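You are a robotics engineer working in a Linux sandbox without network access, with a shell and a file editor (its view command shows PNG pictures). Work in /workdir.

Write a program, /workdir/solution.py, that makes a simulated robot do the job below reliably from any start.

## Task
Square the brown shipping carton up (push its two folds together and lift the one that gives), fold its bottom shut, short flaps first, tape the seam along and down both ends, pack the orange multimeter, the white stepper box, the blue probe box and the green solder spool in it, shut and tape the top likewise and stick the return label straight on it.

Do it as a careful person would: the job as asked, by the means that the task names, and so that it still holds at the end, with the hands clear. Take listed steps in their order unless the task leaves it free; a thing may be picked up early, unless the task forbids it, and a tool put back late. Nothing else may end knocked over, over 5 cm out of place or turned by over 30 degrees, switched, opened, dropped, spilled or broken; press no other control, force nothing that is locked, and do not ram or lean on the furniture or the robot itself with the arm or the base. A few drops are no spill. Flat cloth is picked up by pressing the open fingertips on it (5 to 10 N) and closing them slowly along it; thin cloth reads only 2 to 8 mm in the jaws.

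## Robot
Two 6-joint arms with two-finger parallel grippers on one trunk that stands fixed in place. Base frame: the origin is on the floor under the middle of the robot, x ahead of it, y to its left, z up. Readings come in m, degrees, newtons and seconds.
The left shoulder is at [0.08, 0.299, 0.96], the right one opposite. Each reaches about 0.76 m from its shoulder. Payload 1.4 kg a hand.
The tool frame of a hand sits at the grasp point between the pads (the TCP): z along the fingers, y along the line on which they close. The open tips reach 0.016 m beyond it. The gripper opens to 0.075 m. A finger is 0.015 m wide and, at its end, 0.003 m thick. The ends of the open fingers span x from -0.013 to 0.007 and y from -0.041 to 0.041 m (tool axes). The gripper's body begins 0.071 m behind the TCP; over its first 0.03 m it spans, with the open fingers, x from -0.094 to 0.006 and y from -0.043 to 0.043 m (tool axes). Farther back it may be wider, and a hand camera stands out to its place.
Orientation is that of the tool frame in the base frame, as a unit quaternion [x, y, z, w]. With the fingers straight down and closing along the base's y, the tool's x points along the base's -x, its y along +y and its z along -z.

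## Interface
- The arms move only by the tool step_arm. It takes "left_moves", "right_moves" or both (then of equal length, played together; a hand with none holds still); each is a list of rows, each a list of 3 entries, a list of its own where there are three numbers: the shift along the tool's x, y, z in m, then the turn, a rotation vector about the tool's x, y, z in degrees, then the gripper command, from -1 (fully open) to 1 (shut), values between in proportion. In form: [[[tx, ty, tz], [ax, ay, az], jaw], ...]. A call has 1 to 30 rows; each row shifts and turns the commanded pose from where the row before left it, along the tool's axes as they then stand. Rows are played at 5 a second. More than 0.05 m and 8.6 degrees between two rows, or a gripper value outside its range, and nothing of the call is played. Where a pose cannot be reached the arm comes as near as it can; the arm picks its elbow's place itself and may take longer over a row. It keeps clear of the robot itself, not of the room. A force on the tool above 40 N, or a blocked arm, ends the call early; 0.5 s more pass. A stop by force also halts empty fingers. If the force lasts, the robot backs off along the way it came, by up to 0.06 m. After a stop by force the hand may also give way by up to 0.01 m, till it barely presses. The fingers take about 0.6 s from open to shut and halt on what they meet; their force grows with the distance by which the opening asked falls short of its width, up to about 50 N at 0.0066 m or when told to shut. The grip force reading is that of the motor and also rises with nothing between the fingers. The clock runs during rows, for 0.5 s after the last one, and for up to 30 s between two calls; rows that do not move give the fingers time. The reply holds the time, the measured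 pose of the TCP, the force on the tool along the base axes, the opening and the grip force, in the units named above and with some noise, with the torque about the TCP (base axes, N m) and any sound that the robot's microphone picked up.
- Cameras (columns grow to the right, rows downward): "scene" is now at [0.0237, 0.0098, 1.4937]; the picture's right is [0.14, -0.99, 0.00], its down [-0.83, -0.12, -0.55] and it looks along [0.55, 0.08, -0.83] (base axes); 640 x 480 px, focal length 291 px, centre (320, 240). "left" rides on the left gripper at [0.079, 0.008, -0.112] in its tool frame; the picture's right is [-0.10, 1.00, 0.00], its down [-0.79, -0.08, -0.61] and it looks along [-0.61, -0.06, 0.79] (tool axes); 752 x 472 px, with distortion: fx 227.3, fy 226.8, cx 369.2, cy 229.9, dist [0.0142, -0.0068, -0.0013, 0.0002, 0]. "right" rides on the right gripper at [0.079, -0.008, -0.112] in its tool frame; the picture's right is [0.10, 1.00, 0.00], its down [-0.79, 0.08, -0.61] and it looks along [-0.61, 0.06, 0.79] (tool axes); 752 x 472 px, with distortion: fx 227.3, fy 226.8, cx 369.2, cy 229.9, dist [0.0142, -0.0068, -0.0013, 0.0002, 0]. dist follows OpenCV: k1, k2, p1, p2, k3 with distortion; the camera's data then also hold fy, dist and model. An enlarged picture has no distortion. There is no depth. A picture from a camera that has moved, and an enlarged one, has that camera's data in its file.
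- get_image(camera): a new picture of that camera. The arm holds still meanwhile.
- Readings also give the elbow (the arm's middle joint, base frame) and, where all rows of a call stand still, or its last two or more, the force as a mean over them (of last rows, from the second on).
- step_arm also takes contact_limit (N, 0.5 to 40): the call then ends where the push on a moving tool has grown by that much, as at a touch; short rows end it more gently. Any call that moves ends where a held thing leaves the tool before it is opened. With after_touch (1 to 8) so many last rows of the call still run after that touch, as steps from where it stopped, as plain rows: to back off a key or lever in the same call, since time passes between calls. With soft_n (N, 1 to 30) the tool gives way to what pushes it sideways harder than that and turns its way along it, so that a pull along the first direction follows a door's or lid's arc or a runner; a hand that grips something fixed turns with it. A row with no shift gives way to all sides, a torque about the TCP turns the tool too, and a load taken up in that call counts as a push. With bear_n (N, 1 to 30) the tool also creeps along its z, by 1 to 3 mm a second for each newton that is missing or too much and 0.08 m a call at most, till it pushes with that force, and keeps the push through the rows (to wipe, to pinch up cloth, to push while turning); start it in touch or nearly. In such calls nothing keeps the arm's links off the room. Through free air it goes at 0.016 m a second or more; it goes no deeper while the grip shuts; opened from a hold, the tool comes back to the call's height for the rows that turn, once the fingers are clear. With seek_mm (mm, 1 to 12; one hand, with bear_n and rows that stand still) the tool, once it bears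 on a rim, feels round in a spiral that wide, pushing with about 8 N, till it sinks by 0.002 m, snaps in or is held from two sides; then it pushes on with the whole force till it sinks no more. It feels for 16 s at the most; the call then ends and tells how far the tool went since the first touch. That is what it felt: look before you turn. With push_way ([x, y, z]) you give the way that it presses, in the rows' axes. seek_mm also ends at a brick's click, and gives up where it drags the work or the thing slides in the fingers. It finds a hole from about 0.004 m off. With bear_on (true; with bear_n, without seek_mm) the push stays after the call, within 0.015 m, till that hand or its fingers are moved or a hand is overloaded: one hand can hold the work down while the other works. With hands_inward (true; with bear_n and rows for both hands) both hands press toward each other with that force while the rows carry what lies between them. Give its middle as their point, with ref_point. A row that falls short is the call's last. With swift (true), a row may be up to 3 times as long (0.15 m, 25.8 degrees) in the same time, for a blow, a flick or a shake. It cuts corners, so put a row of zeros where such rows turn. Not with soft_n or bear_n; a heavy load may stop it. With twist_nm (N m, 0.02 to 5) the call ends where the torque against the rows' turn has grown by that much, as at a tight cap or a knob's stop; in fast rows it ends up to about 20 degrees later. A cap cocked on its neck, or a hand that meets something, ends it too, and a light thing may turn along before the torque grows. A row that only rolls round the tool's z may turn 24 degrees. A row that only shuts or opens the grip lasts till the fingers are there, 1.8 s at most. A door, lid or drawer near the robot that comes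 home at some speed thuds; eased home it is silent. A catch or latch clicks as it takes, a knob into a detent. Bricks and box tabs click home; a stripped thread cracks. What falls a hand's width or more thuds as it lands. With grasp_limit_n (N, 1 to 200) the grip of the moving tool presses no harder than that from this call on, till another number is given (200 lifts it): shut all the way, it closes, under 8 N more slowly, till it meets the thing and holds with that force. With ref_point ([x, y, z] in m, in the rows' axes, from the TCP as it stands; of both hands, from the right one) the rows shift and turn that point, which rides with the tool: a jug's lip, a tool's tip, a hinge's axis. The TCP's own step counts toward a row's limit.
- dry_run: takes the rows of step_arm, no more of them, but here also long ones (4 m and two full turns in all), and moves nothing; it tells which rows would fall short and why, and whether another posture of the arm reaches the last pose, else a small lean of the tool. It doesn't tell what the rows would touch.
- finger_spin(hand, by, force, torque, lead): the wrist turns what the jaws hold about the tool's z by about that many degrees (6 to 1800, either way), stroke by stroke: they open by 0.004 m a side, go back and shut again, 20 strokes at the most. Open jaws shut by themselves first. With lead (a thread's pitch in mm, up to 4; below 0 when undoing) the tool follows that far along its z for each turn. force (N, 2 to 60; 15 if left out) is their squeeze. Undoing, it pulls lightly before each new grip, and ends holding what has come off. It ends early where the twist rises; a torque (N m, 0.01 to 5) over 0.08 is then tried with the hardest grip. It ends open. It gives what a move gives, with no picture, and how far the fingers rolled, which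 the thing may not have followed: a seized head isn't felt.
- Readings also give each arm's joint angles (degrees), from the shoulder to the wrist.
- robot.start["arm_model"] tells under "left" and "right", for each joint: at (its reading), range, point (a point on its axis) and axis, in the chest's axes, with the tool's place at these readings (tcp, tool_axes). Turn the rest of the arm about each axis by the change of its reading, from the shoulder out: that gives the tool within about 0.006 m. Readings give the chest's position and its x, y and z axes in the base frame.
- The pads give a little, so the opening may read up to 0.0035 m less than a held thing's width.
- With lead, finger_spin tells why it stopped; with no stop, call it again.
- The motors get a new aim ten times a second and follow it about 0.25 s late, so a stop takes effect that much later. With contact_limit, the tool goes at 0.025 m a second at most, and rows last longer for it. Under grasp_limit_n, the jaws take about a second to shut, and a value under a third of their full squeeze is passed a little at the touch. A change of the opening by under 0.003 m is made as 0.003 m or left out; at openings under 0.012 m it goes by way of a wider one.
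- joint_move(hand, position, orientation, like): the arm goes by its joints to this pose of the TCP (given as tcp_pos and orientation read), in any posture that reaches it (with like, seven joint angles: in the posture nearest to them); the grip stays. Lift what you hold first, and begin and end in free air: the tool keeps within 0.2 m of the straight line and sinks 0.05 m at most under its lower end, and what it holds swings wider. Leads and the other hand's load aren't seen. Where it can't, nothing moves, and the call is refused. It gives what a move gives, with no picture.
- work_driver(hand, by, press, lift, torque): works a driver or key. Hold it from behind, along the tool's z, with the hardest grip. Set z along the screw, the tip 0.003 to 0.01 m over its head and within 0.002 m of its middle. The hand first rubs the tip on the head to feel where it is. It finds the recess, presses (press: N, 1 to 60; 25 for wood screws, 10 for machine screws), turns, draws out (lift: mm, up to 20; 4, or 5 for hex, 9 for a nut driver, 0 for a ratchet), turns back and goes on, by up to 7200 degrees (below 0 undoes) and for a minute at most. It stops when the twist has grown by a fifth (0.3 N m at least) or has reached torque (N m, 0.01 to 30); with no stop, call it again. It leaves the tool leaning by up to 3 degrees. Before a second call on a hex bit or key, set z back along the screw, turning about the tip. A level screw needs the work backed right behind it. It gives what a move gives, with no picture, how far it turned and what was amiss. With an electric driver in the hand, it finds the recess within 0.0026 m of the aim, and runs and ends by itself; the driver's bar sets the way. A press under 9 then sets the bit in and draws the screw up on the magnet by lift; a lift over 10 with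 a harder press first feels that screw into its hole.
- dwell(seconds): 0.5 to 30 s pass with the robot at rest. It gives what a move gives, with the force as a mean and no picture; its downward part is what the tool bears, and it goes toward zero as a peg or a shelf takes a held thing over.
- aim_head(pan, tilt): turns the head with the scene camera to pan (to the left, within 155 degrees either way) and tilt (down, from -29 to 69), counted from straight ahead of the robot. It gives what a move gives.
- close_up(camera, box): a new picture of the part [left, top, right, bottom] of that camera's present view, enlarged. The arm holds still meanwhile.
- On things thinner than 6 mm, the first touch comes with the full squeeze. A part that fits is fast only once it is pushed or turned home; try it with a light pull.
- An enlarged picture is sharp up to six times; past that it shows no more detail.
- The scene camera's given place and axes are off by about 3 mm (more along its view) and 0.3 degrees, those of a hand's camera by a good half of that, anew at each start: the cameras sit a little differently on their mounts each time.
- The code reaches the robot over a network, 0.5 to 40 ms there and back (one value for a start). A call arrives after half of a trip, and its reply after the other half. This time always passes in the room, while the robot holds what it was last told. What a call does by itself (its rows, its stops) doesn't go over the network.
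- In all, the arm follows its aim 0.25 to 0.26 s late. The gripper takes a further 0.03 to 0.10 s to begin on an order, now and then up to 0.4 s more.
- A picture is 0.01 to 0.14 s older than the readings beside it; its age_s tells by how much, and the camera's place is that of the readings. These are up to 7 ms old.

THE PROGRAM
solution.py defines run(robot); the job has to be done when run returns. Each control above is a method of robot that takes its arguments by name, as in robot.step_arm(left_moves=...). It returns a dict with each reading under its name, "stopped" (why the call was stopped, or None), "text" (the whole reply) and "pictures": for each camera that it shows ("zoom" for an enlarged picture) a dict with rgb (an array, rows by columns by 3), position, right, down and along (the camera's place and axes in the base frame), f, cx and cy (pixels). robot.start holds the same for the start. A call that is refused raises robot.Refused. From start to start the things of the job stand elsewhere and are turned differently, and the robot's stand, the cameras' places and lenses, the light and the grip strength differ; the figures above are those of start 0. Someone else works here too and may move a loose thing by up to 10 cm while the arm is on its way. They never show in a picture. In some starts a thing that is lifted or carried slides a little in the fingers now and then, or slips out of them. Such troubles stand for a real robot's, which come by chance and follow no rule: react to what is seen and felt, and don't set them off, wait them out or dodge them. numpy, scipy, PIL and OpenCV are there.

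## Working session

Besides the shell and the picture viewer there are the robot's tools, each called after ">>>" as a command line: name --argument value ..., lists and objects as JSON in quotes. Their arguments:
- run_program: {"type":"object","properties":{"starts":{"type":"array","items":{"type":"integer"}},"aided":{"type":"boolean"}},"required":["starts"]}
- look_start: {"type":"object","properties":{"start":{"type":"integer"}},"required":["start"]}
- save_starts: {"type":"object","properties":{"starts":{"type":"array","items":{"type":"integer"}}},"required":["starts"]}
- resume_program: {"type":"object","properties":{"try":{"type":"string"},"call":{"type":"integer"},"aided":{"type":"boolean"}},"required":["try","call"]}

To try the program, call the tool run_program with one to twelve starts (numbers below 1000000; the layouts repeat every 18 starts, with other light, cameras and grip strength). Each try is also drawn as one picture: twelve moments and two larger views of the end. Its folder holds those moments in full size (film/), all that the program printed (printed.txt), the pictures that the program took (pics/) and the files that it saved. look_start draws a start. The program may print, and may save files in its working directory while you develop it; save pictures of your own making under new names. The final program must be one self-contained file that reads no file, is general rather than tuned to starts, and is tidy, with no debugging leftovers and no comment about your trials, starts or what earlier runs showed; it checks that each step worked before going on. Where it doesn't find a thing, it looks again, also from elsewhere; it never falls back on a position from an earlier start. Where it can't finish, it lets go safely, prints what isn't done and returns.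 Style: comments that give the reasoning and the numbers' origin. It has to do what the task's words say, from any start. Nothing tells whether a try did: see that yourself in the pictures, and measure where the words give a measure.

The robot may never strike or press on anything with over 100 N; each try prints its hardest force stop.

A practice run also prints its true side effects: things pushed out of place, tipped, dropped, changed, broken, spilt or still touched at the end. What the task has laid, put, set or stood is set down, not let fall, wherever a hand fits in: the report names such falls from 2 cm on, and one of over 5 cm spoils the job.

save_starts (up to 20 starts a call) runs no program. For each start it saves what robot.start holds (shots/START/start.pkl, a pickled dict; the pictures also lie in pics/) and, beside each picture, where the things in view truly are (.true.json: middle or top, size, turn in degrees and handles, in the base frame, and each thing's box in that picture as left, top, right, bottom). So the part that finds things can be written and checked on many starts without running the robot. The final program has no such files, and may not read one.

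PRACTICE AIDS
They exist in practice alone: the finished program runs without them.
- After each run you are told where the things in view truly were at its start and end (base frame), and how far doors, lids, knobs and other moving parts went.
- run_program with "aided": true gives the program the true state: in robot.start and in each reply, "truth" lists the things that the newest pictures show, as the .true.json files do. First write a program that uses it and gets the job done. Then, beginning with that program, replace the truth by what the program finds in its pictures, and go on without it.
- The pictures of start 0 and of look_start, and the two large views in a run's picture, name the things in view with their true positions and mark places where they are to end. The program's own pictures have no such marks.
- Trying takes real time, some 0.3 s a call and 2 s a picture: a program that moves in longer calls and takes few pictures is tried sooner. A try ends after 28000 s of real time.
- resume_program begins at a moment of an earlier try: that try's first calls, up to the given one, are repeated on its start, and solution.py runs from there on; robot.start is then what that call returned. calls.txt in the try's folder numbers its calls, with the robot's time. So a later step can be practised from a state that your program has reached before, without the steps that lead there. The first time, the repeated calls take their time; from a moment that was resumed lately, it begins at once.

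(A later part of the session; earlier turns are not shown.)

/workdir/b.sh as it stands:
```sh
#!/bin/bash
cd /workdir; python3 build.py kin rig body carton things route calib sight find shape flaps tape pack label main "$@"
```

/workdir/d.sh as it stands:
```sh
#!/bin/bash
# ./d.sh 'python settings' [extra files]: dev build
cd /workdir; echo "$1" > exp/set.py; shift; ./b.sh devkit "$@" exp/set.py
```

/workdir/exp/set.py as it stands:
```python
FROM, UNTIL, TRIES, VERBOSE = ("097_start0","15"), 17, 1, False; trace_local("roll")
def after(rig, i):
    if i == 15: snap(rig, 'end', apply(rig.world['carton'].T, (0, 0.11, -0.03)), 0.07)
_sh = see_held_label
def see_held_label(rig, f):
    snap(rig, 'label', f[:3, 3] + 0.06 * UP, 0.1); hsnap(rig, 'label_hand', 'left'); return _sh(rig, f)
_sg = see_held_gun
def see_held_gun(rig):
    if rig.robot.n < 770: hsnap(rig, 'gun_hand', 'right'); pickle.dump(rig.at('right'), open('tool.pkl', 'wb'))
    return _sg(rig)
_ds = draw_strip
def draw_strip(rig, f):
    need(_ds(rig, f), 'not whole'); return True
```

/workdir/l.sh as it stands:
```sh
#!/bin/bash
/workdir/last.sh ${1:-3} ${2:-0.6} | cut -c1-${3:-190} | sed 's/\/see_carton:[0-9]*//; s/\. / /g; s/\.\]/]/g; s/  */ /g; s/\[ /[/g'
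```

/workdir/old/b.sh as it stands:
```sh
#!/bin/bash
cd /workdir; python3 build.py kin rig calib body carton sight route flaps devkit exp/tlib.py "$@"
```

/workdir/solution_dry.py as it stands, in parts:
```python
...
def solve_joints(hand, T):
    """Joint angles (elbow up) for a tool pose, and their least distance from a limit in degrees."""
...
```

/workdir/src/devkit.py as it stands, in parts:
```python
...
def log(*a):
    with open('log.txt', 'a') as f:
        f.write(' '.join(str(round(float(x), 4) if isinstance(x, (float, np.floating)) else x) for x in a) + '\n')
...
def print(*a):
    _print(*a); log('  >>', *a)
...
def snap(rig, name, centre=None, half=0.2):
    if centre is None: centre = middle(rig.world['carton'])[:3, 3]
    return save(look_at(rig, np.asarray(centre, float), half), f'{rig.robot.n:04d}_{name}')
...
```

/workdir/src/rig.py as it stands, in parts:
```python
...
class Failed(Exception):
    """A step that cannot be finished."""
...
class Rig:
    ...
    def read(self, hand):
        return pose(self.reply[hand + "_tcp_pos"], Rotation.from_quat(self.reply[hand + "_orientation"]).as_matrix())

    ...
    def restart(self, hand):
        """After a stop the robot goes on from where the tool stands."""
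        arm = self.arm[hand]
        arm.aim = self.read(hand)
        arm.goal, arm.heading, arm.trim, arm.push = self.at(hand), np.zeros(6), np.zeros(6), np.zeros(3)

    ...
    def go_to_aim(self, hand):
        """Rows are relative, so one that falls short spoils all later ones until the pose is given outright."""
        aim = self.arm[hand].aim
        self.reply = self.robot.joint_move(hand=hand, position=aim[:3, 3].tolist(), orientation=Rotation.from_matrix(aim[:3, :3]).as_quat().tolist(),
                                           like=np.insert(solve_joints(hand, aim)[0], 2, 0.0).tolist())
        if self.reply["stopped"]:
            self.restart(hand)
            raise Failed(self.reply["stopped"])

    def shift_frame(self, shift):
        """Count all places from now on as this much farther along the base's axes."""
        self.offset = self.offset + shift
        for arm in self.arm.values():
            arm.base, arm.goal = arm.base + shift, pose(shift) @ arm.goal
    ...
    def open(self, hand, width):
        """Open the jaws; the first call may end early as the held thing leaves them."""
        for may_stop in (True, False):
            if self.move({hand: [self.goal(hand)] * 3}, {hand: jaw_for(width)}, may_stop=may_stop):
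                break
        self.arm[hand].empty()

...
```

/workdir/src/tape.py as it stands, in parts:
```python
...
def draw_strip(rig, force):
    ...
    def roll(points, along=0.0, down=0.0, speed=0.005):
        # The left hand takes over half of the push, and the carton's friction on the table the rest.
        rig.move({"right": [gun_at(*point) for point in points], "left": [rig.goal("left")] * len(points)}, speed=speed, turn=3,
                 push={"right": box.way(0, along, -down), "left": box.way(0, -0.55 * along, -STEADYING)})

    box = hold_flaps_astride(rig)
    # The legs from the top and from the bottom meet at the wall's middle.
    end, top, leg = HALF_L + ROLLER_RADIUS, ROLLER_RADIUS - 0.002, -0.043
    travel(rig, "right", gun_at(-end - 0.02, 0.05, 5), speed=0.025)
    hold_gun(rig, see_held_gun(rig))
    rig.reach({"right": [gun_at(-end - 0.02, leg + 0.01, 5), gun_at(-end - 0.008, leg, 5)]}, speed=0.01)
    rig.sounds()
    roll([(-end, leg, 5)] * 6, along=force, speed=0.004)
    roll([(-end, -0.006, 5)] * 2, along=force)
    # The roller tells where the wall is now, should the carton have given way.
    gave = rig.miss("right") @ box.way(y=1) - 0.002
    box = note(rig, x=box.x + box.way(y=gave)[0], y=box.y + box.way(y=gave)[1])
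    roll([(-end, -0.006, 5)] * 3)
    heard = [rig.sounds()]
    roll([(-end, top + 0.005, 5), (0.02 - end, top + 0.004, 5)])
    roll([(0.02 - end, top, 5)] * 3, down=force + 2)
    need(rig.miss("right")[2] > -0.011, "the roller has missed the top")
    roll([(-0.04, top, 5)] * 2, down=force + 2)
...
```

```bash
cd /workdir && cat src/pack.py src/label.py src/devkit.py
```

```text
from tape import *

# Each item's place on the carton's floor (x, y), the sideways lean that keeps the hand off the flaps there, and the
# height from which it is let go so that the jaws have room to open.
SPOTS = {"multimeter": (0.034, 0.038, 20, 0.011), "stepper box": (-0.02, 0.04, -2, 0.01), "probe box": (0.036, -0.062, 18, 0.013), "spool": (-0.018, -0.042, 0, 0.012)}
# The hand fits into the carton only if it holds the item leaning away from its camera by about this much.
PACKING_LEANS = (-14, -12, -17)
GRASP_DEPTH = 0.014
# The probe box is taken this far from its middle so that it can reach the carton's end.
OFF_MIDDLE = {"probe box": 0.018}


def item_grasp(item, turn, lean, side):
    frame = item.T @ pose(R=rot(UP, turn))
    return leaning(frame, apply(frame, (0, -OFF_MIDDLE.get(item.name, 0), item.size[2] - GRASP_DEPTH)), lean, side)


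def item_turns(item):
    return range(0, 360, 20 if item.name == "spool" else 90 if item.size[0] == item.size[1] else 180)


def opening_for(item):
    return min(MAX_OPENING, item.size[0] + 0.02)


def choose_grasp(rig, hand, item, leans, sides=(0,)):
    ways = []
    for how in product(item_turns(item), leans, sides):
        T = item_grasp(item, *how)
        ways.append((0.1 * abs(how[1] - leans[0]) + 0.5 * abs(how[2]), hand, [T, shifted(T, 0.05 * UP)], how))
    return best_way(rig, ways, opening_for(item), skip=(item.name, "table"))


def take_item(rig, hand, name):
    """Pick the item up, with a grasp fit for packing if there is one, and tell the grasp."""
    def choose(item):
        how = choose_grasp(rig, hand, item, PACKING_LEANS) or choose_grasp(rig, hand, item, (0, 10, 20, 30), (0, -8, 8))
        need(how, "the %s cannot be reached" % name)
        return how

    chosen = []

    def above(item):
        chosen.append((item, choose(item)))
        return shifted(item_grasp(item, *chosen[-1][1]), 0.06 * UP)

    item = come_over(rig, hand, name, above, opening_for(rig.world[name]))
    how = chosen[-1][1]
    T = item_grasp(item, *how)
    rig.reach({hand: [shifted(T, 0.03 * UP), T]}, speed=0.015)
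    need(abs(rig.shut(hand) - item.size[0]) < 0.005, "the %s hand has missed the %s" % (hand, name))
    rig.arm[hand].hold(name, item.blocks(), T)
    rig.carried = item, how
    del rig.world[name]
    rig.move({hand: shifted(T, 0.05 * UP)}, speed=0.015)
    return item, how


def still_held(rig, hand, item):
    need(abs(rig.width(hand) - item.size[0]) < 0.005, "the %s has slipped out" % item.name)


def lay_ready(rig, hand, item, how):
    """Set the item down where it can be taken again with a grasp that is fit for packing."""
    ways, others = [], on_top(rig.world)
    for x, y, yaw in product(np.arange(0.3, 0.51, 0.025), np.arange(0.17, 0.46, 0.035), range(0, 360, 30)):
        moved = replace(item, x=x, y=SIDE[hand] * y, yaw=yaw)
        poses = [shifted(item_grasp(moved, *grasp), up * UP) for grasp in (how, (how[0], PACKING_LEANS[0], 0)) for up in (0, 0.06)]
        if on_table(rig, moved.x, moved.y, 0.04) and min(rig.arm[hand].margin(T) for T in poses) > 3 and apart(moved, others) > 0.02:
            ways.append((20 * np.hypot(moved.x - item.x, moved.y - item.y), hand, poses, moved))
    moved = best_way(rig, ways, opening_for(item), skip=("table",))
    need(moved, "there is no place to take the %s anew" % item.name)
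    T = item_grasp(moved, *how)
    travel(rig, hand, shifted(T, 0.05 * UP), speed=0.03)
    still_held(rig, hand, item)
    rig.reach({hand: shifted(T, 0.002 * UP)}, speed=0.015)
    rig.open(hand, item.size[0] + 0.012)
    rig.world[item.name] = moved
    rig.move({hand: shifted(T, 0.06 * UP)})


def way_in(box, item, lean):
    """From high over the carton to the item's place. The hand is longer than the carton is wide and its plate is
    as wide, so it comes in lengthwise, leaning towards the robot at first to stay within the arm's reach."""
    x, y, side, drop = SPOTS[item.name]
    end = np.sign(y)
    y -= end * OFF_MIDDLE.get(item.name, 0)
    z, over = 2 * CARD + item.size[2] - GRASP_DEPTH + drop, end * min(abs(y), 0.045)
    stations = ((0.02, over, 0.235, 32), (0.02, over, 0.18, 24), (0.015, over, 0.135, max(side, 14)), (0.7 * x, y, 0.085, side + 3), (x, y, z + 0.025, side), (x, y, z, side))
    return [leaning(box.T @ pose(R=rot(UP, 90 - 90 * end)), apply(box.T, (x, y, z - WALL)), lean, -end * side) for x, y, z, side in stations]


def set_down(rig, hand, item, above, place, aside):
    """Lower the item and let it go. If it lands on a neighbour, it is tried a little further aside."""
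    for shift in (0.0, 0.005, 0.01):
        rig.reach({hand: shifted(above, shift * aside)}, speed=0.01, turn=4)
        rig.move({hand: [shifted(place, shift * aside)] * 3}, speed=0.006)
        if rig.miss(hand)[2] < 0.009:
            break
    still_held(rig, hand, item)
    for extra in (0.01, 0.02):
        rig.open(hand, min(MAX_OPENING, item.size[0] + extra))
        rig.move({hand: shifted(above, shift * aside)}, speed=0.008)
        # A tilted item may stick between the open jaws.
        if rig.shut(hand) < 0.005:
            return
        rig.move({hand: shifted(place, shift * aside + 0.008 * UP)}, speed=0.006)
    raise Failed("the %s sticks in the hand" % item.name)


def turn_open_carton(rig, place):
    box = see_carton(rig)
    if abs(box.yaw - place["yaw"]) > 6 or np.hypot(box.x - place["x"], box.y - place["y"]) > 0.015:
        pinch(rig, "left", lambda box: leaning(box.T, box.on_flap("near", 0, 0.048), 20), (0, 0, 0.06))
        slide(rig, "left", place)
        let_go(rig, "left", 0.06 * UP)
        park(rig, "left")
        see_carton(rig)


def pack(rig, name):
    hand = "left" if find(rig, name).y > 0 else "right"
    # The carton's length has to lie across the arm for the wrist to turn either way in it.
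    turn_open_carton(rig, work_place(rig, -0.005, 0.015, -37.0 * SIDE[hand]))
    item, how = take_item(rig, hand, name)
    if how[1] not in PACKING_LEANS:
        lay_ready(rig, hand, item, how)
        item, how = take_item(rig, hand, name)
        need(how[1] in PACKING_LEANS, "the %s cannot be held as the carton needs it" % name)
    box = hover(rig, lambda box: {hand: (way_in(box, item, how[1])[0], 0.0)})
    path = way_in(box, item, how[1])
    still_held(rig, hand, item)
    rig.reach({hand: path[1]}, speed=0.015)
    rig.move({hand: path[2:4]}, speed=0.012, turn=4)
    set_down(rig, hand, item, *path[4:], box.way(x=np.sign(SPOTS[name][0])))
    rig.move({hand: path[-3::-1]}, speed=0.015, turn=5)
    park(rig, hand)
from pack import *

# The fingertips take 13 mm of the label's free end; on the carton it lies this far to the far side of the seam.
LABEL_TIP, LABEL_OFFSET = 0.044, 0.028
# A level hand is beyond the wrist's range, and its lower finger would lie on the carton.
LABEL_PITCH = 22


def flat_hand(frame, back, up, pitch, side):
    """Jaws one above the other, pointing along the frame's x and pitched down, their tips back from its origin."""
    R = frame[:3, :3] @ rot(LEFT, pitch) @ axes(AHEAD, side * LEFT)
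    return pose(apply(frame, (-back, 0, up)) - R @ vec(-0.0015, 0, 0.016), R)


def label_spot(box):
    return box.T @ pose((LABEL_OFFSET, 0, CARD / 2), rot(UP, -90))


def take_label(rig):
    """Pinch the end that juts out of the feeder and peel the label off upwards. Tells the camera's side."""
    def path(feeder, pitch, side):
        # The jaws' middle plane passes through the peel bar, about which the free end bends.
        slope = np.tan(np.radians(pitch))
        stations = [(LABEL_TIP + 0.03, 0.047 * slope), (LABEL_TIP, 0.017 * slope), (0.054, 0.02), (0.07, 0.045), (0.075, 0.09)]
        return [flat_hand(feeder.T, back, up, pitch, side) for back, up in stations]

    chosen = []

    def before(feeder):
        ways = [(0.5 * (pitch - LABEL_PITCH) + side, "left", path(feeder, pitch, side), (pitch, side)) for pitch, side in product(range(LABEL_PITCH, 44, 3), (-1, 1))]
        chosen.append(best_way(rig, ways, 0.03, skip=("feeder",), enough=(8, 0.012)))
        need(chosen[-1], "the label cannot be reached")
        return shifted(path(feeder, *chosen[-1])[0], 0.02 * UP)

    find(rig, "feeder")
    poses = path(come_over(rig, "left", "feeder", before, 0.03), *chosen[-1])
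    rig.reach({"left": poses[0]}, speed=0.015)
    rig.reach({"left": poses[1]}, speed=0.008)
    rig.shut("left")
    rig.move({"left": poses[2:]}, speed=0.006)
    side = chosen[-1][1]
    rig.arm["left"].hold("label", [Block("label", pose((0.004, 0, -0.03), rot(LEFT, 35)), (0.1, LABEL_WIDTH, 0.01))], flat_hand(np.eye(4), LABEL_TIP, 0, LABEL_PITCH, side))
    return side


def see_held_label(rig, frame):
    return np.eye(4)


def label_turn(rig):
    box = rig.world["carton"]
    label = Feeder(*label_spot(box)[:2, 3], box.yaw - 90)
    label.height = WALL + CARD
    return 0.0


def stick_label(rig):
    """Lower the label until its drooping end sticks, roll the rest down, hold it, draw the finger out and press it on."""
    def fingers(along, z):
        return leaning(box.T, apply(label_spot(box), (along, 0, z)), *style)

    def dab(along):
        rig.move({"right": fingers(along, 0.012)}, speed=0.015, push={"right": NO_PUSH})
        rig.reach({"right": fingers(along, 0.005)}, within=0.003)
        rig.move({"right": [fingers(along, 0)] * 4}, speed=0.005, push={"right": -6 * UP})

    side = take_label(rig)
    see_carton(rig)
    box = hover(rig, lambda box: {"left": (flat_hand(label_spot(box), 0.027, 0.085, LABEL_PITCH, side), 0.0)})
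    rig.settle("left")
    # The label may sit askew in the jaws: the hand is put off by as much the other way.
    spot = label_spot(box) @ inv(see_held_label(rig, label_spot(box) @ pose((LABEL_TIP - 0.027, 0, 0))))

    def holding(back, up):
        return flat_hand(spot, back, up, LABEL_PITCH, side)

    # The droop shortens the label by 17 mm, which the hand gives back as it comes down.
    rig.reach({"left": [holding(0.027, 0.085), holding(0.027, 0.068)]}, speed=0.008)
    rig.reach({"left": [holding(0.027, 0.055), holding(0.034, 0.04), holding(0.04, 0.025), holding(LABEL_TIP, 0.007)]}, speed=0.005)
    rig.arm["left"].empty()
    stations = (0.02, 0.035, 0.049, 0.005, -0.01, -0.024, -0.037, -0.05)
    ways = []
    for style in product((-25, -15, -35), (-10, -20, 0, -30), (180, 0)):
        ways.append((0.1 * abs(style[0] + 25) + 0.2 * abs(style[1]), "right", [fingers(along, z) for along, z in ((0.049, 0.04), (0.049, 0), (0, 0))], style))
    style = best_way(rig, ways, 0.05, skip=("carton",))
    need(style, "the right hand cannot press the label")
    rig.arm["right"].push_at = TIP
    travel(rig, "right", fingers(stations[0], 0.04), jaw_for(0.05))
    dab(stations[0])
    rig.open("left", 0.006)
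    rig.move({"left": [holding(0.06, 0.011), holding(0.08, 0.02)]}, speed=0.004)
    rig.move({"left": holding(0.1, 0.08)})
    park(rig, "left")
    for last, along in zip(stations, stations[1:]):
        rig.move({"right": [fingers(last, 0.004), fingers(last, 0.012)]}, speed=0.008, push={"right": NO_PUSH})
        dab(along)
    lift_off(rig, "right", 0.06 * UP)
    park(rig, "right")
    print("the label is %.1f degrees off the seam" % label_turn(rig))
from main import *
import pickle, os, json, time, traceback
np.set_printoptions(precision=3, suppress=True, linewidth=170)
FROM, UNTIL, TRIES, SNAPS, VERBOSE = None, 99, 3, True, False
def log(*a):
    with open('log.txt', 'a') as f:
        f.write(' '.join(str(round(float(x), 4) if isinstance(x, (float, np.floating)) else x) for x in a) + '\n')
_print = print
def print(*a):
    _print(*a); log('  >>', *a)
class Counted:
    def __init__(self, robot, n=0, truth=None):
        self._r, self.n, self.start, self.Refused, self.truth = robot, n, robot.start, robot.Refused, truth or {}
        self._note(robot.start)
    def _note(self, r):
        for t in r.get('truth', []) or []:
            old = self.truth.get(t['name'])
            self.truth[t['name']] = dict(t, n=self.n)
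    def __getattr__(self, name):
        f = getattr(self._r, name)
        def call(**kw):
            self.n += 1
            r = f(**kw); self._note(r)
            if r.get('stopped'): log('  STOPPED call', self.n, where(), r['stopped'][:110])
            for line in r.get('text', '').split('\n'):
                if any(w in line.lower() for w in ('sound', 'short', 'heard', 'out of reach')) and name != 'dry_run' and (VERBOSE or line.strip(' ,').replace('rip', '').strip(' ,') != 'heard:'): log('  NOTE', self.n, where(), line[:60])
            return r
        return call
def where():
    skip = ('call', 'where', 'move', 'reach', 'settle', 'press', 'attempt', 'run', 'trial', '<lambda>', '<module>', 'wrapped', 'snap', 'log_step')
    return '/'.join([f'{x.name}:{x.lineno}' for x in traceback.extract_stack() if x.filename == where.__code__.co_filename and x.name not in skip][-2:])
class Pk(pickle.Pickler):
    def persistent_id(self, o): return o.__name__ if isinstance(o, type) and globals().get(o.__name__) is o and o.__module__ == Pk.__module__ else None
class Unpk(pickle.Unpickler):
    def persistent_load(self, n): return globals()[n]
def checkpoint(name, rig):
    robot, rig.robot = rig.robot, None
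    with open(f'ck_{name}.pkl', 'wb') as f: Pk(f).dump(dict(n=robot.n, truth=robot.truth, rig=rig))
    rig.robot = robot
def restore(robot, run, name):
    d = Unpk(open(f'/workdir/runs/{run}/ck_{name}.pkl', 'rb')).load()
    d['rig'].robot = Counted(robot, d['n'], d['truth'])
    d['rig'].__dict__.setdefault('heard', '')
    return d['rig']
def save(c, name):
    cv2.imwrite(f's_{name}.png', c.rgb[..., ::-1]); json.dump(dict(K=c.K.tolist(), T=c.T.tolist()), open(f's_{name}.json', 'w'))
    return c
def snap(rig, name, centre=None, half=0.2):
    if centre is None: centre = middle(rig.world['carton'])[:3, 3]
    return save(look_at(rig, np.asarray(centre, float), half), f'{rig.robot.n:04d}_{name}')
def hsnap(rig, name, hand):
    return save(rig.look(hand), f'{rig.robot.n:04d}_{name}')
def show(rig, label, hands=HANDS):
    log('   ', label, f'[{rig.robot.n}]', *[f"{h[0]}: p{rig.at(h)[:3,3]} miss{(rig.miss(h)*1000).round(1)} F{rig.force(h).round(0)} w{rig.width(h)}" for h in hands])
def true_carton(rig):
    o = ''
    for k, t in rig.robot.truth.items():
        if t['n'] != rig.robot.n: continue
        if 'now' in t and 'carton' in k and (abs(t['now']) > 3 or 'wall' in k) and k.split()[3:] not in (['back', 'wall'], ['right', 'wall']):
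            o += ''.join(w[0] for w in k.split()[3:]).upper().replace('F', 'f', 1 * ('front' in k))[:2] + f"={t['now']:.0f} "
        elif k == 'brown shipping carton': o = f"{t['centre']} y{t['yaw']:.0f} t{t['tilt']} " + o
    return o
def brief(b):
    if isinstance(b, Carton): return f"({b.x:.3f} {b.y:.3f} {b.yaw:.1f}) sk{b.skew:.1f}{' lying' * b.lying} f{b.far:.0f} n{b.near:.0f}"
    return f"({b.x:.3f} {b.y:.3f} {b.yaw:.1f})"
_see_carton = see_carton
def see_carton(rig, *a, **k):
    before = rig.world['carton']; b = _see_carton(rig, *a, **k)
    if VERBOSE or not same_place(before, b, 0.015): log('    see', rig.robot.n, where(), brief(before), '->', brief(b), '|', true_carton(rig))
    return b
_clear_hands = clear_hands
def clear_hands(rig):
    show(rig, 'at mishap'); snap(rig, 'mishap', half=0.26)
    for h in HANDS:
        if not np.allclose(rig.goal(h), parked(h), atol=0.01): hsnap(rig, 'mishap_' + h, h)
    log('    ', true_carton(rig))
    if TRIES == 1: raise Stop
    _clear_hands(rig)
class Stop(Exception): pass
def after(rig, i): pass
def trial(robot):
    steps, first = job(), 0
    if FROM: rig, first = restore(robot, *FROM), int(FROM[1])
    else:
        rig = Rig(Counted(robot)); get_bearings(rig)
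        log('found', {k: brief(v) for k, v in rig.world.items() if hasattr(v, 'x')}, 'edge', rig.table_edge)
    for i, (name, step) in list(enumerate(steps))[first:UNTIL + 1]:
        checkpoint(str(i), rig); log(f'== {i} {name} [call {rig.robot.n} t {rig.reply["t"]:.0f}]')
        attempt(rig, step, TRIES)
        if SNAPS and i: snap(rig, f'step{i}'); log('    ', brief(rig.world['carton']), '|', true_carton(rig))
        after(rig, i)
    checkpoint(str(i + 1), rig); log(f'== end [call {rig.robot.n} t {rig.reply["t"]:.0f}]')
def run(robot):
    try: trial(robot)
    except Stop: pass
    except Failed as e: log('FAILED:', e)
    except Exception: log(traceback.format_exc()[-1500:])
def trace(*names, rows=False):
    """log forces after each move made directly by these functions"""
    plain = Rig.move
    def wrapped(self, paths, *a, **k):
        ok = plain(self, paths, *a, **k)
        w = where()
        if any(n in w.split('/')[-1] for n in names) and not any(x.name == 'settle' for x in traceback.extract_stack()):
            log('   ', w.split('/')[-1], f'[{self.robot.n}]', *[f"{h[0]}: tip{apply(self.at(h), self.arm[h].push_at)} miss{(self.miss(h)*1000).round(0)} F{self.force(h).round(0)}" for h in paths])
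        return ok
    Rig.move = wrapped
def trace_local(*names):
    """like trace, in the carton's frame, with the force from the servo lag"""
    plain = Rig.move
    def wrapped(self, paths, *a, **k):
        ok = plain(self, paths, *a, **k)
        w = where()
        if any(n in w.split('/')[-1] for n in names) and not any(x.name == 'settle' for x in traceback.extract_stack()):
            C = self.world['carton'].T; R = C[:3, :3].T
            log('   ', w.split('/')[0][-4:], f'[{self.robot.n}]', *[f"{h[0]}: at{(1000*apply(inv(C) @ self.at(h), self.arm[h].push_at)).round(0)} miss{(R@self.miss(h)*1000).round(0)} F{(R@self.force(h)).round(0)}" for h in paths])
        return ok
    Rig.move = wrapped
def film(*names, half=0.22):
    """a picture after each move made directly by these functions"""
    plain = Rig.move
    def wrapped(self, paths, *a, **k):
        ok = plain(self, paths, *a, **k)
        w = where().split('/')[-1]
        if any(n in w for n in names) and not any(x.name == 'settle' for x in traceback.extract_stack()):
            snap(self, w.replace(':', ''), half=half)
            log('   ', w, f'[{self.robot.n}]', true_carton(self), *[f"{h[0]}: tip{apply(self.at(h), self.arm[h].push_at)} miss{(self.miss(h)*1000).round(0)} F{self.force(h).round(0)}" for h in paths])
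        return ok
    Rig.move = wrapped
```

```bash
cd /workdir && python3 - <<'E'
import re
p='src/tape.py'; s=open(p).read()
s=s.replace("""    roll([(-end, leg, 5)] * 6, along=force, speed=0.004)
    roll([(-end, -0.006, 5)] * 2, along=force)
""","""    roll([(-end, leg, 5)] * 6, along=force - 2, speed=0.004)
    roll([(-end, -0.006, 5)] * 2, along=force - 2)
""")
open(p,'w').write(s)
p='src/rig.py'; s=open(p).read()
s=s.replace("""        self.reply = self.robot.joint_move(hand=hand, position=aim[:3, 3].tolist(), orientation=Rotation.from_matrix(aim[:3, :3]).as_quat().tolist(),
                                           like=np.insert(solve_joints(hand, aim)[0], 2, 0.0).tolist())
        if self.reply["stopped"]:
            self.restart(hand)
            raise Failed(self.reply["stopped"])
""","""        try:
            self.reply = self.robot.joint_move(hand=hand, position=aim[:3, 3].tolist(), orientation=Rotation.from_matrix(aim[:3, :3]).as_quat().tolist(),
                                               like=np.insert(solve_joints(hand, aim)[0], 2, 0.0).tolist())
            trouble = self.reply["stopped"]
        except self.robot.Refused as refusal:
            trouble = str(refusal)
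        if trouble:
            self.restart(hand)
            raise Failed(trouble)
""")
open(p,'w').write(s)
E
cat last.sh; ./d.sh 'FROM, UNTIL, TRIES, VERBOSE = ("091_start0","6"), 6, 1, False; trace_local("roll")'
```

```text
#!/bin/bash
# show the log of the last run and make a montage of its snaps
d=$(ls -d /workdir/runs/* | tail -1); echo $d; cat $d/log.txt; tail -5 $d/printed.txt
cd /workdir; rm -f pics/m.png; f=$(ls -tr $d/s_*.png 2>/dev/null | sort); [ -n "$f" ] && python3 mont.py pics/m.png ${1:-3} ${2:-0.7} $f
```

>>> resume_program --try "091_start0" --call 325 --aided true

```text
start 0: the program ran to its end; ended at 698 s after 63 calls; force stops 0; side effects: none; picture: runs/109_start0/film.png
truly, at the start (base frame, m): brown shipping carton middle [0.487, 0.125, 0.742], turned -90.0 degrees; orange multimeter middle [0.372, 0.333, 0.755], turned 164.0 degrees; brown shipping carton inside top [0.447, 0.125, 0.818], turned -90.0 degrees; white stepper box middle [0.362, 0.445, 0.759], turned -40.0 degrees; blue probe box middle [0.495, 0.316, 0.752], turned -167.0 degrees; green solder spool middle [0.492, -0.36, 0.754], turned -75.0 degrees; return label middle [0.597, 0.36, 0.815], turned -90.0 degrees; brown shipping carton back bottom flap middle [0.403, -0.025, 0.751], turned to 0.0 degrees (shut 90.0, open 0.0); brown shipping carton left bottom flap middle [0.407, 0.16, 0.748], turned to 0.0 degrees (shut 90.0, open 0.0); brown shipping carton front bottom flap middle [0.403, 0.125, 0.742], turned to 0.0 degrees (shut 90.0, open 0.0); brown shipping carton back wall middle [0.487, -0.025, 0.751], turned to 178.0 degrees (shut 90.0, open 0.0); brown shipping carton left wall middle [0.487, 0.16, 0.748], turned to 2.0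 degrees (shut 90.0, open 0.0); brown shipping carton left top flap middle [0.567, 0.16, 0.748], turned to 0.0 degrees (shut 90.0, open 0.0); brown shipping carton back top flap middle [0.571, -0.025, 0.751], turned to 0.0 degrees (shut 90.0, open 0.0); white sleeve middle [0.399, 0.586, 0.762], turned 90.0 degrees; label feeder middle [0.623, 0.36, 0.777], turned -90.0 degrees
truly, at the end (base frame, m): brown shipping carton middle [0.393, -0.084, 0.861], turned -35.0 degrees; orange multimeter middle [0.372, 0.333, 0.755], turned 164.0 degrees; brown shipping carton inside top [0.437, -0.021, 0.901], turned -35.0 degrees; white stepper box middle [0.362, 0.445, 0.759], turned -40.0 degrees; blue probe box middle [0.495, 0.316, 0.752], turned -167.0 degrees; green solder spool middle [0.492, -0.36, 0.754], turned -75.0 degrees; return label middle [0.597, 0.36, 0.815], turned -90.0 degrees; white sleeve middle [0.399, 0.586, 0.762], turned 90.0 degrees; white sleeve middle [0.399, 0.612, 0.762], turned 90.0 degrees; white sleeve middle [0.399, 0.638, 0.762], turned 90.0 degrees; white sleeve middle [0.399, 0.664, 0.762], turned 90.0 degrees; digit tube middle [0.457, -0.565, 0.778], turned -104.0 degrees; digit tube middle [0.457, -0.519, 0.778], turned -82.0 degrees; ball castor middle [0.444, 0.625, 0.765], turned -90.0 degrees; digit tube middle [0.457, -0.611, 0.778], turned -65.0 degrees; red thumb nut middle [0.358, 0.734, 0.746], turned -90.0 degrees
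truly, parts that move: brown shipping carton back bottom flap turns from 90 (shut) to 0 (open) degrees: 0 at the start, -11.2 to 90.3 on the way, 90.3 at the end; brown shipping carton left bottom flap turns from 90 (shut) to 0 (open) degrees: 0 at the start, 0 to 132.3 on the way, 90 at the end; brown shipping carton front bottom flap turns from 90 (shut) to 0 (open) degrees: 0 at the start, -3.2 to 90.3 on the way, 90.3 at the end; brown shipping carton back wall turns from 90 (shut) to 0 (open) degrees: 178 at the start, 45 to 178 on the way, 92.5 at the end; brown shipping carton left wall turns from 90 (shut) to 0 (open) degrees: 2 at the start, 2 to 135 on the way, 87.5 at the end; brown shipping carton left top flap turns from 90 (shut) to 0 (open) degrees: 0 at the start, 0 to 0 on the way, 0 at the end; brown shipping carton back top flap turns from 90 (shut) to 0 (open) degrees: 0 at the start, -0.8 to 2.4 on the way, -0.7 at the end; brown shipping carton front top flap turns from 90 (shut) to 0 (open) degrees: 0 at the start, 0 to 3.3 on the way, 2 at the end
```

```bash
cd /workdir && ./l.sh
```

```text
/workdir/runs/109_start0
== 6 tape the bottom [call 325 t 549]
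 1796 [353] r: at[-0 -123 -40] miss[-0 0 1] F[6 -14 -2] l: at[-6 55 1] miss[-6 -5 -3] F[1 3 13]
 1797 [354] r: at[-4 -107 -12] miss[-4 16 -8] F[0 -5 -10] l: at[-6 55 1] miss[-6 -5 -3] F[1 3 12]
 1801 [355] r: at[2 -123 1] miss[2 0 5] F[6 -10 0] l: at[-7 42 1] miss[-7 -4 -3] F[0 -0 13]
 1803 [356] r: at[-1 -102 15] miss[-1 1 -1] F[7 -10 0] l: at[-7 42 1] miss[-7 -4 -3] F[0 1 12]
 1804 [357] r: at[-2 -103 10] miss[-2 1 -2] F[6 -8 7] l: at[-7 42 0] miss[-7 -4 -3] F[-0 1 13]
 1806 [358] r: at[-1 -53 10] miss[-1 -13 -2] F[6 -7 8] l: at[-7 42 0] miss[-7 -4 -3] F[0 2 14]
 1808 [366] r: at[-4 86 11] miss[-4 -14 -1] F[-6 -3 2] l: at[57 34 -0] miss[-1 4 -4] F[2 -1 15]
 1809 [367] r: at[-5 98 10] miss[-5 -14 -1] F[-0 -2 7] l: at[57 34 0] miss[-1 4 -4] F[2 -1 15]
 1810 [368] r: at[-4 103 13] miss[-4 -9 -2] F[-4 -3 -9] l: at[57 34 0] miss[-1 4 -4] F[3 0 15]
 1813 [369] r: at[1 130 -9] miss[1 2 -0] F[2 -2 2] l: at[57 34 -0] miss[-1 4 -4] F[3 -1 15]
 1814 [370] r: at[2 122 -6] miss[2 -2 5] F[6 11 -3] l: at[56 35 -0] miss[-2 5 -4] F[2 -1 14]
 1815 [371] r: at[1 121 -39] miss[1 -2 5] F[-0 8 1] l: at[56 35 -0] miss[-2 5 -4] F[1 -2 15]
 1816 [372] r: at[1 125 -39] miss[1 -1 2] F[0 -2 -8] l: at[56 34 0] miss[-2 4 -4] F[3 -1 16]
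 1819 [373] r: at[1 175 -18] miss[1 1 1] F[1 1 -10] l: at[56 34 -0] miss[-2 4 -4] F[-0 2 15]
 NOTE 374 draw_strip:1820/roll:1786 heard: snap
 1820 [374] r: at[3 176 81] miss[3 3 -0] F[-7 2 -12] l: at[55 34 -0] miss[-3 4 -4] F[0 3 14]
 (0.442 -0.020 55.4) sk-2.5 f90 n90 | [0.393, -0.084, 0.861] y-35 t90 
== end [call 388 t 698]
```

View /workdir/pics/m.png

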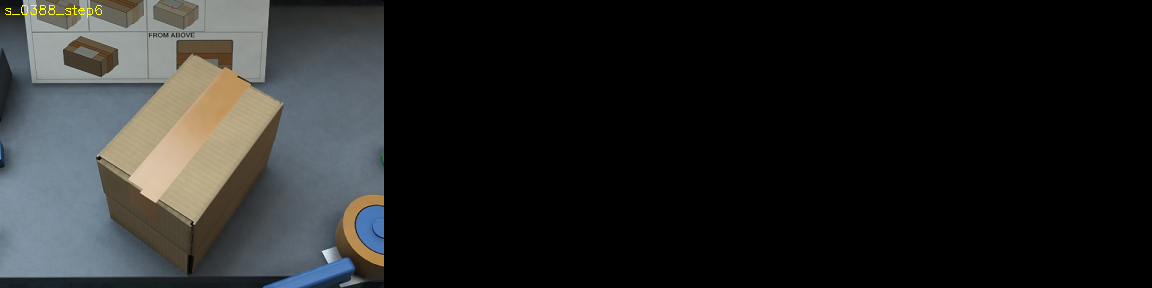

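```bash
cd /workdir && ./d.sh 'FROM, UNTIL, TRIES, VERBOSE = None, 17, 1, False' && cat > ll.sh <<'E'
#!/bin/bash
# ./ll.sh N: compact logs of the last N runs (step lines folded)
for d in $(ls -d /workdir/runs/* | tail -${1:-1}); do echo "## $d"; python3 - $d/log.txt <<'P'
import sys,re
try: L=open(sys.argv[1]).read().split('\n')
except Exception as e: print(e); sys.exit()
out=[];head=None
for i,l in enumerate(L):
    l=re.sub(r'/see_carton:\d*','',l); l=re.sub(r'\. ',' ',l); l=re.sub(r' +',' ',l).replace('[ ','[').replace('.]',']')
    if l.startswith('found') or not l.strip(): continue
    if l.startswith('=='):
        m=re.match(r'== (\w+).*\[call (\d+) t (\d+)',l); head=f"={m[1]}@{m[2]}" if m else l
        if m and m[1]=='end': print(head,'t',m[3]); 
        continue
    if re.match(r' \(0\.\d+ .*\|',l) and (i+1<len(L) and L[i+1].startswith('==')): continue
    if 'heard: snap' in l and 'roll' in l and '-v' not in sys.argv: l=' snap@'+l.split()[2]
    if head: print(head); head=None
    print(l[:170])
P
done
E
chmod +x ll.sh
```

```text
(no output)
```

>>> run_program --starts '[19,20,21,22]' --aided true

```text
start 19: the program ran to its end; ended at 1019 s after 551 calls; force stops 0; side effects: none; picture: runs/110_start19/film.png
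truly, at the start (base frame, m): brown shipping carton middle [0.403, 0.024, 0.742], turned -80.0 degrees; orange multimeter middle [0.353, 0.219, 0.755], turned 94.0 degrees; brown shipping carton inside top [0.364, 0.017, 0.818], turned -80.0 degrees; white stepper box middle [0.348, 0.369, 0.759], turned 26.0 degrees; blue probe box middle [0.476, 0.38, 0.752], turned -136.0 degrees; green solder spool middle [0.486, -0.5, 0.754], turned -4.0 degrees; return label middle [0.49, 0.26, 0.815], turned -101.0 degrees; white sleeve middle [0.349, 0.564, 0.762], turned 90.0 degrees; white sleeve middle [0.349, 0.538, 0.762], turned 90.0 degrees; white sleeve middle [0.349, 0.512, 0.762], turned 90.0 degrees; red thumb nut middle [0.308, 0.634, 0.746], turned -90.0 degrees; white sleeve middle [0.349, 0.486, 0.762], turned 90.0 degrees; ball castor middle [0.394, 0.525, 0.765], turned -90.0 degrees; brown shipping carton back bottom flap middle [0.347, -0.139, 0.751], turned to 0.0 degrees (shut 90.0, open 0.0); red thumb nut middle [0.359, 0.634, 0.746], turned -90.0 degrees; brown shipping carton front bottom flap middle [0.321, 0.009, 0.742], turned to 0.0 degrees (shut 90.0, open 0.0)
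truly, at the end (base frame, m): brown shipping carton middle [0.504, -0.06, 0.787], turned -127.0 degrees; orange multimeter middle [0.495, -0.004, 0.763], turned -38.0 degrees; brown shipping carton inside top [0.443, -0.013, 0.748], turned -127.0 degrees; white stepper box middle [0.454, 0.034, 0.766], turned -37.0 degrees; blue probe box middle [0.476, 0.38, 0.752], turned -136.0 degrees; green solder spool middle [0.486, -0.5, 0.754], turned -4.0 degrees; return label middle [0.49, 0.26, 0.815], turned -101.0 degrees; white sleeve middle [0.349, 0.564, 0.762], turned 90.0 degrees; white sleeve middle [0.349, 0.538, 0.762], turned 90.0 degrees; white sleeve middle [0.349, 0.512, 0.762], turned 90.0 degrees; white sleeve middle [0.349, 0.486, 0.762], turned 90.0 degrees; red thumb nut middle [0.308, 0.634, 0.746], turned -90.0 degrees; ball castor middle [0.394, 0.525, 0.765], turned -90.0 degrees; digit tube middle [0.407, -0.619, 0.778], turned -82.0 degrees; blue tape gun middle [0.327, -0.434, 0.769], turned 40.0 degrees; red thumb nut middle [0.359, 0.634, 0.746], turned -90.0 degrees
truly, parts that move: brown shipping carton back bottom flap turns from 90 (shut) to 0 (open) degrees: 0 at the start, -8.6 to 90.3 on the way, 89.9 at the end; brown shipping carton front bottom flap turns from 90 (shut) to 0 (open) degrees: 0 at the start, -11.4 to 90.3 on the way, 90 at the end; brown shipping carton left bottom flap turns from 90 (shut) to 0 (open) degrees: 0 at the start, 0 to 136.8 on the way, 89.7 at the end; brown shipping carton back wall turns from 90 (shut) to 0 (open) degrees: 178 at the start, 45 to 178 on the way, 90.9 at the end; brown shipping carton left wall turns from 90 (shut) to 0 (open) degrees: 2 at the start, 2 to 135 on the way, 89.1 at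 the end; brown shipping carton back top flap turns from 90 (shut) to 0 (open) degrees: 0 at the start, -0.9 to 3.8 on the way, -0.7 at the end; brown shipping carton front top flap turns from 90 (shut) to 0 (open) degrees: 0 at the start, -8.9 to 2 on the way, 1 at the end; brown shipping carton left top flap turns from 90 (shut) to 0 (open) degrees: 0 at the start, 0 to 0.1 on the way, 0.1 at the end
mishap: the probe box cannot be reached

start 20: the program ran to its end; ended at 911 s after 492 calls; force stops 1, the hardest at 40 N; side effects: none; picture: runs/110_start20/film.png
truly, at the start (base frame, m): orange multimeter middle [0.402, 0.387, 0.755], turned -80.0 degrees; brown shipping carton inside top [0.447, 0.125, 0.818], turned -90.0 degrees; white stepper box middle [0.437, 0.481, 0.759], turned -81.0 degrees; blue probe box middle [0.517, 0.331, 0.752], turned -179.0 degrees; green solder spool middle [0.492, -0.36, 0.754], turned -75.0 degrees; return label middle [0.597, 0.36, 0.815], turned -90.0 degrees; brown shipping carton back bottom flap middle [0.403, -0.025, 0.751], turned to 0.0 degrees (shut 90.0, open 0.0); brown shipping carton right bottom flap middle [0.407, -0.06, 0.744], turned to -0.0 degrees (shut 90.0, open 0.0); brown shipping carton front bottom flap middle [0.403, 0.125, 0.742], turned to 0.0 degrees (shut 90.0, open 0.0); brown shipping carton left bottom flap middle [0.407, 0.16, 0.748], turned to 0.0 degrees (shut 90.0, open 0.0); white sleeve middle [0.399, 0.586, 0.762], turned 90.0 degrees; white sleeve middle [0.399, 0.612, 0.762], turned 90.0 degrees; brown shipping carton back wall middle [0.487, -0.025, 0.751], turned to 178.0 degrees (shut 90.0, open 0.0); white sleeve middle [0.399, 0.638, 0.762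], turned 90.0 degrees; white sleeve middle [0.399, 0.664, 0.762], turned 90.0 degrees; ball castor middle [0.444, 0.625, 0.765], turned -90.0 degrees
truly, at the end (base frame, m): brown shipping carton middle [0.509, -0.055, 0.787], turned -127.0 degrees; orange multimeter middle [0.502, -0.002, 0.763], turned 144.0 degrees; brown shipping carton inside top [0.447, -0.009, 0.748], turned -127.0 degrees; white stepper box middle [0.34, 0.471, 0.759], turned -76.0 degrees; blue probe box middle [0.517, 0.331, 0.752], turned -179.0 degrees; green solder spool middle [0.492, -0.36, 0.754], turned -75.0 degrees; return label middle [0.597, 0.36, 0.815], turned -90.0 degrees; white sleeve middle [0.399, 0.586, 0.762], turned 90.0 degrees; lithium cell middle [0.488, 0.625, 0.759], turned -90.0 degrees; parts rack middle [0.502, 0.625, 0.754], turned -90.0 degrees; lithium cell middle [0.53, 0.625, 0.759], turned -90.0 degrees; drive wheel middle [0.59, 0.597, 0.779], turned -180.0 degrees; label feeder middle [0.623, 0.36, 0.777], turned -90.0 degrees; red thumb nut middle [0.358, 0.734, 0.746], turned -90.0 degrees; red thumb nut middle [0.358, 0.79, 0.746], turned -90.0 degrees; digit tube middle [0.457, -0.565, 0.778], turned -104.0 degrees
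truly, parts that move: brown shipping carton back bottom flap turns from 90 (shut) to 0 (open) degrees: 0 at the start, -11.6 to 90.3 on the way, 90 at the end; brown shipping carton right bottom flap turns from 90 (shut) to 0 (open) degrees: -0 at the start, -0 to 133.7 on the way, 89.8 at the end; brown shipping carton front bottom flap turns from 90 (shut) to 0 (open) degrees: 0 at the start, -7.8 to 90.3 on the way, 90.1 at the end; brown shipping carton left bottom flap turns from 90 (shut) to 0 (open) degrees: 0 at the start, 0 to 129.1 on the way, 89.7 at the end; brown shipping carton back wall turns from 90 (shut) to 0 (open) degrees: 178 at the start, 45 to 178 on the way, 92.6 at the end; brown shipping carton left wall turns from 90 (shut) to 0 (open) degrees: 2 at the start, 2 to 135 on the way, 87.4 at the end; brown shipping carton left top flap turns from 90 (shut) to 0 (open) degrees: 0 at the start, -0.1 to 0 on the way, -0.1 at the end; brown shipping carton front top flap turns from 90 (shut) to 0 (open) degrees: 0 at the start, -9.7 to 1.7 on the way, -0.8 at the end
mishap: the left hand has missed the stepper box

start 21: the program ran to its end; ended at 663 s after 388 calls; force stops 0; side effects: pc carton back bottom is still touched; pc carton front bottom is still touched; pc gun is still touched; pc gun does not stay where it was left; picture: runs/110_start21/film.png
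truly, at the start (base frame, m): brown shipping carton middle [0.488, -0.007, 0.742], turned -68.0 degrees; orange multimeter middle [0.455, 0.197, 0.755], turned -74.0 degrees; brown shipping carton inside top [0.451, -0.022, 0.818], turned -68.0 degrees; white stepper box middle [0.573, 0.225, 0.759], turned -19.0 degrees; blue probe box middle [0.497, 0.356, 0.752], turned -65.0 degrees; green solder spool middle [0.5, -0.49, 0.754], turned 175.0 degrees; return label middle [0.692, 0.257, 0.815], turned -61.0 degrees; white sleeve middle [0.449, 0.486, 0.762], turned 90.0 degrees; white sleeve middle [0.449, 0.512, 0.762], turned 90.0 degrees; white sleeve middle [0.449, 0.538, 0.762], turned 90.0 degrees; white sleeve middle [0.449, 0.564, 0.762], turned 90.0 degrees; red thumb nut middle [0.408, 0.634, 0.746], turned -90.0 degrees; ball castor middle [0.494, 0.525, 0.765], turned -90.0 degrees; red thumb nut middle [0.459, 0.634, 0.746], turned -90.0 degrees; red thumb nut middle [0.408, 0.69, 0.746], turned -90.0 degrees; blue tape gun middle [0.544, -0.362, 0.769], turned 8.0 degrees
truly, at the end (base frame, m): brown shipping carton middle [0.397, -0.082, 0.861], turned -34.0 degrees; orange multimeter middle [0.455, 0.197, 0.755], turned -74.0 degrees; brown shipping carton inside top [0.441, -0.019, 0.901], turned -34.0 degrees; white stepper box middle [0.573, 0.225, 0.759], turned -19.0 degrees; green solder spool middle [0.5, -0.49, 0.754], turned 175.0 degrees; return label middle [0.692, 0.257, 0.815], turned -61.0 degrees; brown shipping carton front bottom flap middle [0.418, -0.052, 0.916], turned to 76.5 degrees (shut 90.0, open 0.0); brown shipping carton left bottom flap middle [0.382, 0.02, 0.904], turned to 89.3 degrees (shut 90.0, open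 0.0); brown shipping carton back bottom flap middle [0.468, 0.01, 0.913], turned to 80.8 degrees (shut 90.0, open 0.0); blue tape gun middle [0.597, -0.134, 1.028], turned 156.0 degrees; brown shipping carton right bottom flap middle [0.505, -0.061, 0.904], turned to 89.5 degrees (shut 90.0, open 0.0); brown shipping carton left wall middle [0.351, 0.043, 0.861], turned to 87.5 degrees (shut 90.0, open 0.0); brown shipping carton back wall middle [0.489, 0.041, 0.861], turned to 92.5 degrees (shut 90.0, open 0.0); brown shipping carton right wall middle [0.536, -0.084, 0.861], turned to 87.5 degrees (shut 90.0, open 0.0); brown shipping carton left top flap middle [0.351, 0.043, 0.782], turned to 0.3 degrees (shut 90.0, open 0.0); brown shipping carton front top flap middle [0.397, -0.082, 0.778], turned to 0.2 degrees (shut 90.0, open 0.0)
truly, parts that move: brown shipping carton right bottom flap turns from 90 (shut) to 0 (open) degrees: -0 at the start, -0 to 100.8 on the way, 89.5 at the end; brown shipping carton back bottom flap turns from 90 (shut) to 0 (open) degrees: 0 at the start, -7.8 to 90.3 on the way, 80.8 at the end; brown shipping carton left wall turns from 90 (shut) to 0 (open) degrees: 2 at the start, 2 to 135 on the way, 87.5 at the end; brown shipping carton left top flap turns from 90 (shut) to 0 (open) degrees: 0 at the start, 0 to 0.4 on the way, 0.3 at the end; brown shipping carton left bottom flap turns from 90 (shut) to 0 (open) degrees: 0 at the start, 0 to 129.9 on the way, 89.3 at the end; brown shipping carton front top flap turns from 90 (shut) to 0 (open) degrees: 0 at the start, 0 to 1.4 on the way, 0.2 at the end; brown shipping carton front bottom flap turns from 90 (shut) to 0 (open) degrees: 0 at the start, -11 to 89.3 on the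 way, 76.5 at the end; brown shipping carton back wall turns from 90 (shut) to 0 (open) degrees: 178 at the start, 45 to 178 on the way, 92.5 at the end
mishap: stopped in row 6 (left hand): the arm was blocked (hand on something outside); the commanded pose is now the measured one

start 22: the program ran to its end; ended at 413 s after 252 calls; force stops 0; side effects: pc carton back bottom is still touched; pc carton left bottom is still touched; picture: runs/110_start22/film.png
truly, at the start (base frame, m): brown shipping carton middle [0.468, 0.128, 0.742], turned -78.0 degrees; orange multimeter middle [0.406, 0.39, 0.755], turned 167.0 degrees; brown shipping carton inside top [0.43, 0.12, 0.818], turned -78.0 degrees; white stepper box middle [0.376, 0.506, 0.759], turned -147.0 degrees; blue probe box middle [0.531, 0.438, 0.752], turned -86.0 degrees; green solder spool middle [0.371, -0.354, 0.754], turned -171.0 degrees; return label middle [0.637, 0.428, 0.815], turned -111.0 degrees; brown shipping carton back bottom flap middle [0.417, -0.036, 0.751], turned to 0.0 degrees (shut 90.0, open 0.0); brown shipping carton front bottom flap middle [0.386, 0.111, 0.742], turned to 0.0 degrees (shut 90.0, open 0.0); brown shipping carton left bottom flap middle [0.383, 0.146, 0.748], turned to 0.0 degrees (shut 90.0, open 0.0); brown shipping carton back wall middle [0.499, -0.018, 0.751], turned to 178.0 degrees (shut 90.0, open 0.0); brown shipping carton left wall middle [0.461, 0.163, 0.748], turned to 2.0 degrees (shut 90.0, open 0.0); white sleeve middle [0.399, 0.636, 0.762], turned 90.0 degrees; white sleeve middle [0.399, 0.662, 0.762], turned 90.0 degrees; white sleeve middle [0.399, 0.688, 0.762], turned 90.0 degrees; white sleeve middle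 [0.399, 0.714, 0.762], turned 90.0 degrees
truly, at the end (base frame, m): brown shipping carton middle [0.359, -0.043, 0.864], turned -79.0 degrees; orange multimeter middle [0.406, 0.39, 0.755], turned 167.0 degrees; brown shipping carton inside top [0.435, -0.028, 0.903], turned -79.0 degrees; white stepper box middle [0.376, 0.506, 0.759], turned -147.0 degrees; blue probe box middle [0.531, 0.438, 0.752], turned -86.0 degrees; green solder spool middle [0.371, -0.354, 0.754], turned -171.0 degrees; return label middle [0.637, 0.428, 0.815], turned -111.0 degrees; brown shipping carton left bottom flap middle [0.416, 0.068, 0.942], turned to 3.1 degrees (shut 90.0, open 0.0); brown shipping carton left wall middle [0.415, 0.069, 0.862], turned to 80.0 degrees (shut 90.0, open 0.0); brown shipping carton back bottom flap middle [0.514, -0.039, 0.946], turned to -1.1 degrees (shut 90.0, open 0.0); brown shipping carton back wall middle [0.512, -0.04, 0.862], turned to 100.0 degrees (shut 90.0, open 0.0); brown shipping carton front bottom flap middle [0.36, -0.042, 0.948], turned to 0.7 degrees (shut 90.0, open 0.0); brown shipping carton left top flap middle [0.414, 0.068, 0.782], turned to 0.0 degrees (shut 90.0, open 0.0); brown shipping carton back top flap middle [0.511, -0.041, 0.779], turned to 1.6 degrees (shut 90.0, open 0.0); brown shipping carton right bottom flap middle [0.457, -0.15, 0.944], turned to -0.0 degrees (shut 90.0, open 0.0); brown shipping carton right wall middle [0.456, -0.151, 0.864], turned to 80.0 degrees (shut 90.0, open 0.0)
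truly, parts that move: brown shipping carton back bottom flap turns from 90 (shut) to 0 (open) degrees: 0 at the start, -8.8 to 0.4 on the way, -1.1 at the end; brown shipping carton front bottom flap turns from 90 (shut) to 0 (open) degrees: 0 at the start, 0 to 0.8 on the way, 0.7 at the end; brown shipping carton left bottom flap turns from 90 (shut) to 0 (open) degrees: 0 at the start, 0 to 14.3 on the way, 3.1 at the end; brown shipping carton back wall turns from 90 (shut) to 0 (open) degrees: 178 at the start, 45 to 178 on the way, 100 at the end; brown shipping carton left wall turns from 90 (shut) to 0 (open) degrees: 2 at the start, 2 to 135 on the way, 80 at the end; brown shipping carton back top flap turns from 90 (shut) to 0 (open) degrees: 0 at the start, 0 to 2.5 on the way, 1.6 at the end; brown shipping carton left top flap turns from 90 (shut) to 0 (open) degrees: 0 at the start, 0 to 0 on the way, 0 at the end; brown shipping carton front top flap turns from 90 (shut) to 0 (open) degrees: 0 at the start, 0 to 1.4 on the way, 1.4 at the end
mishap: the carton is not to be seen as it should be
```

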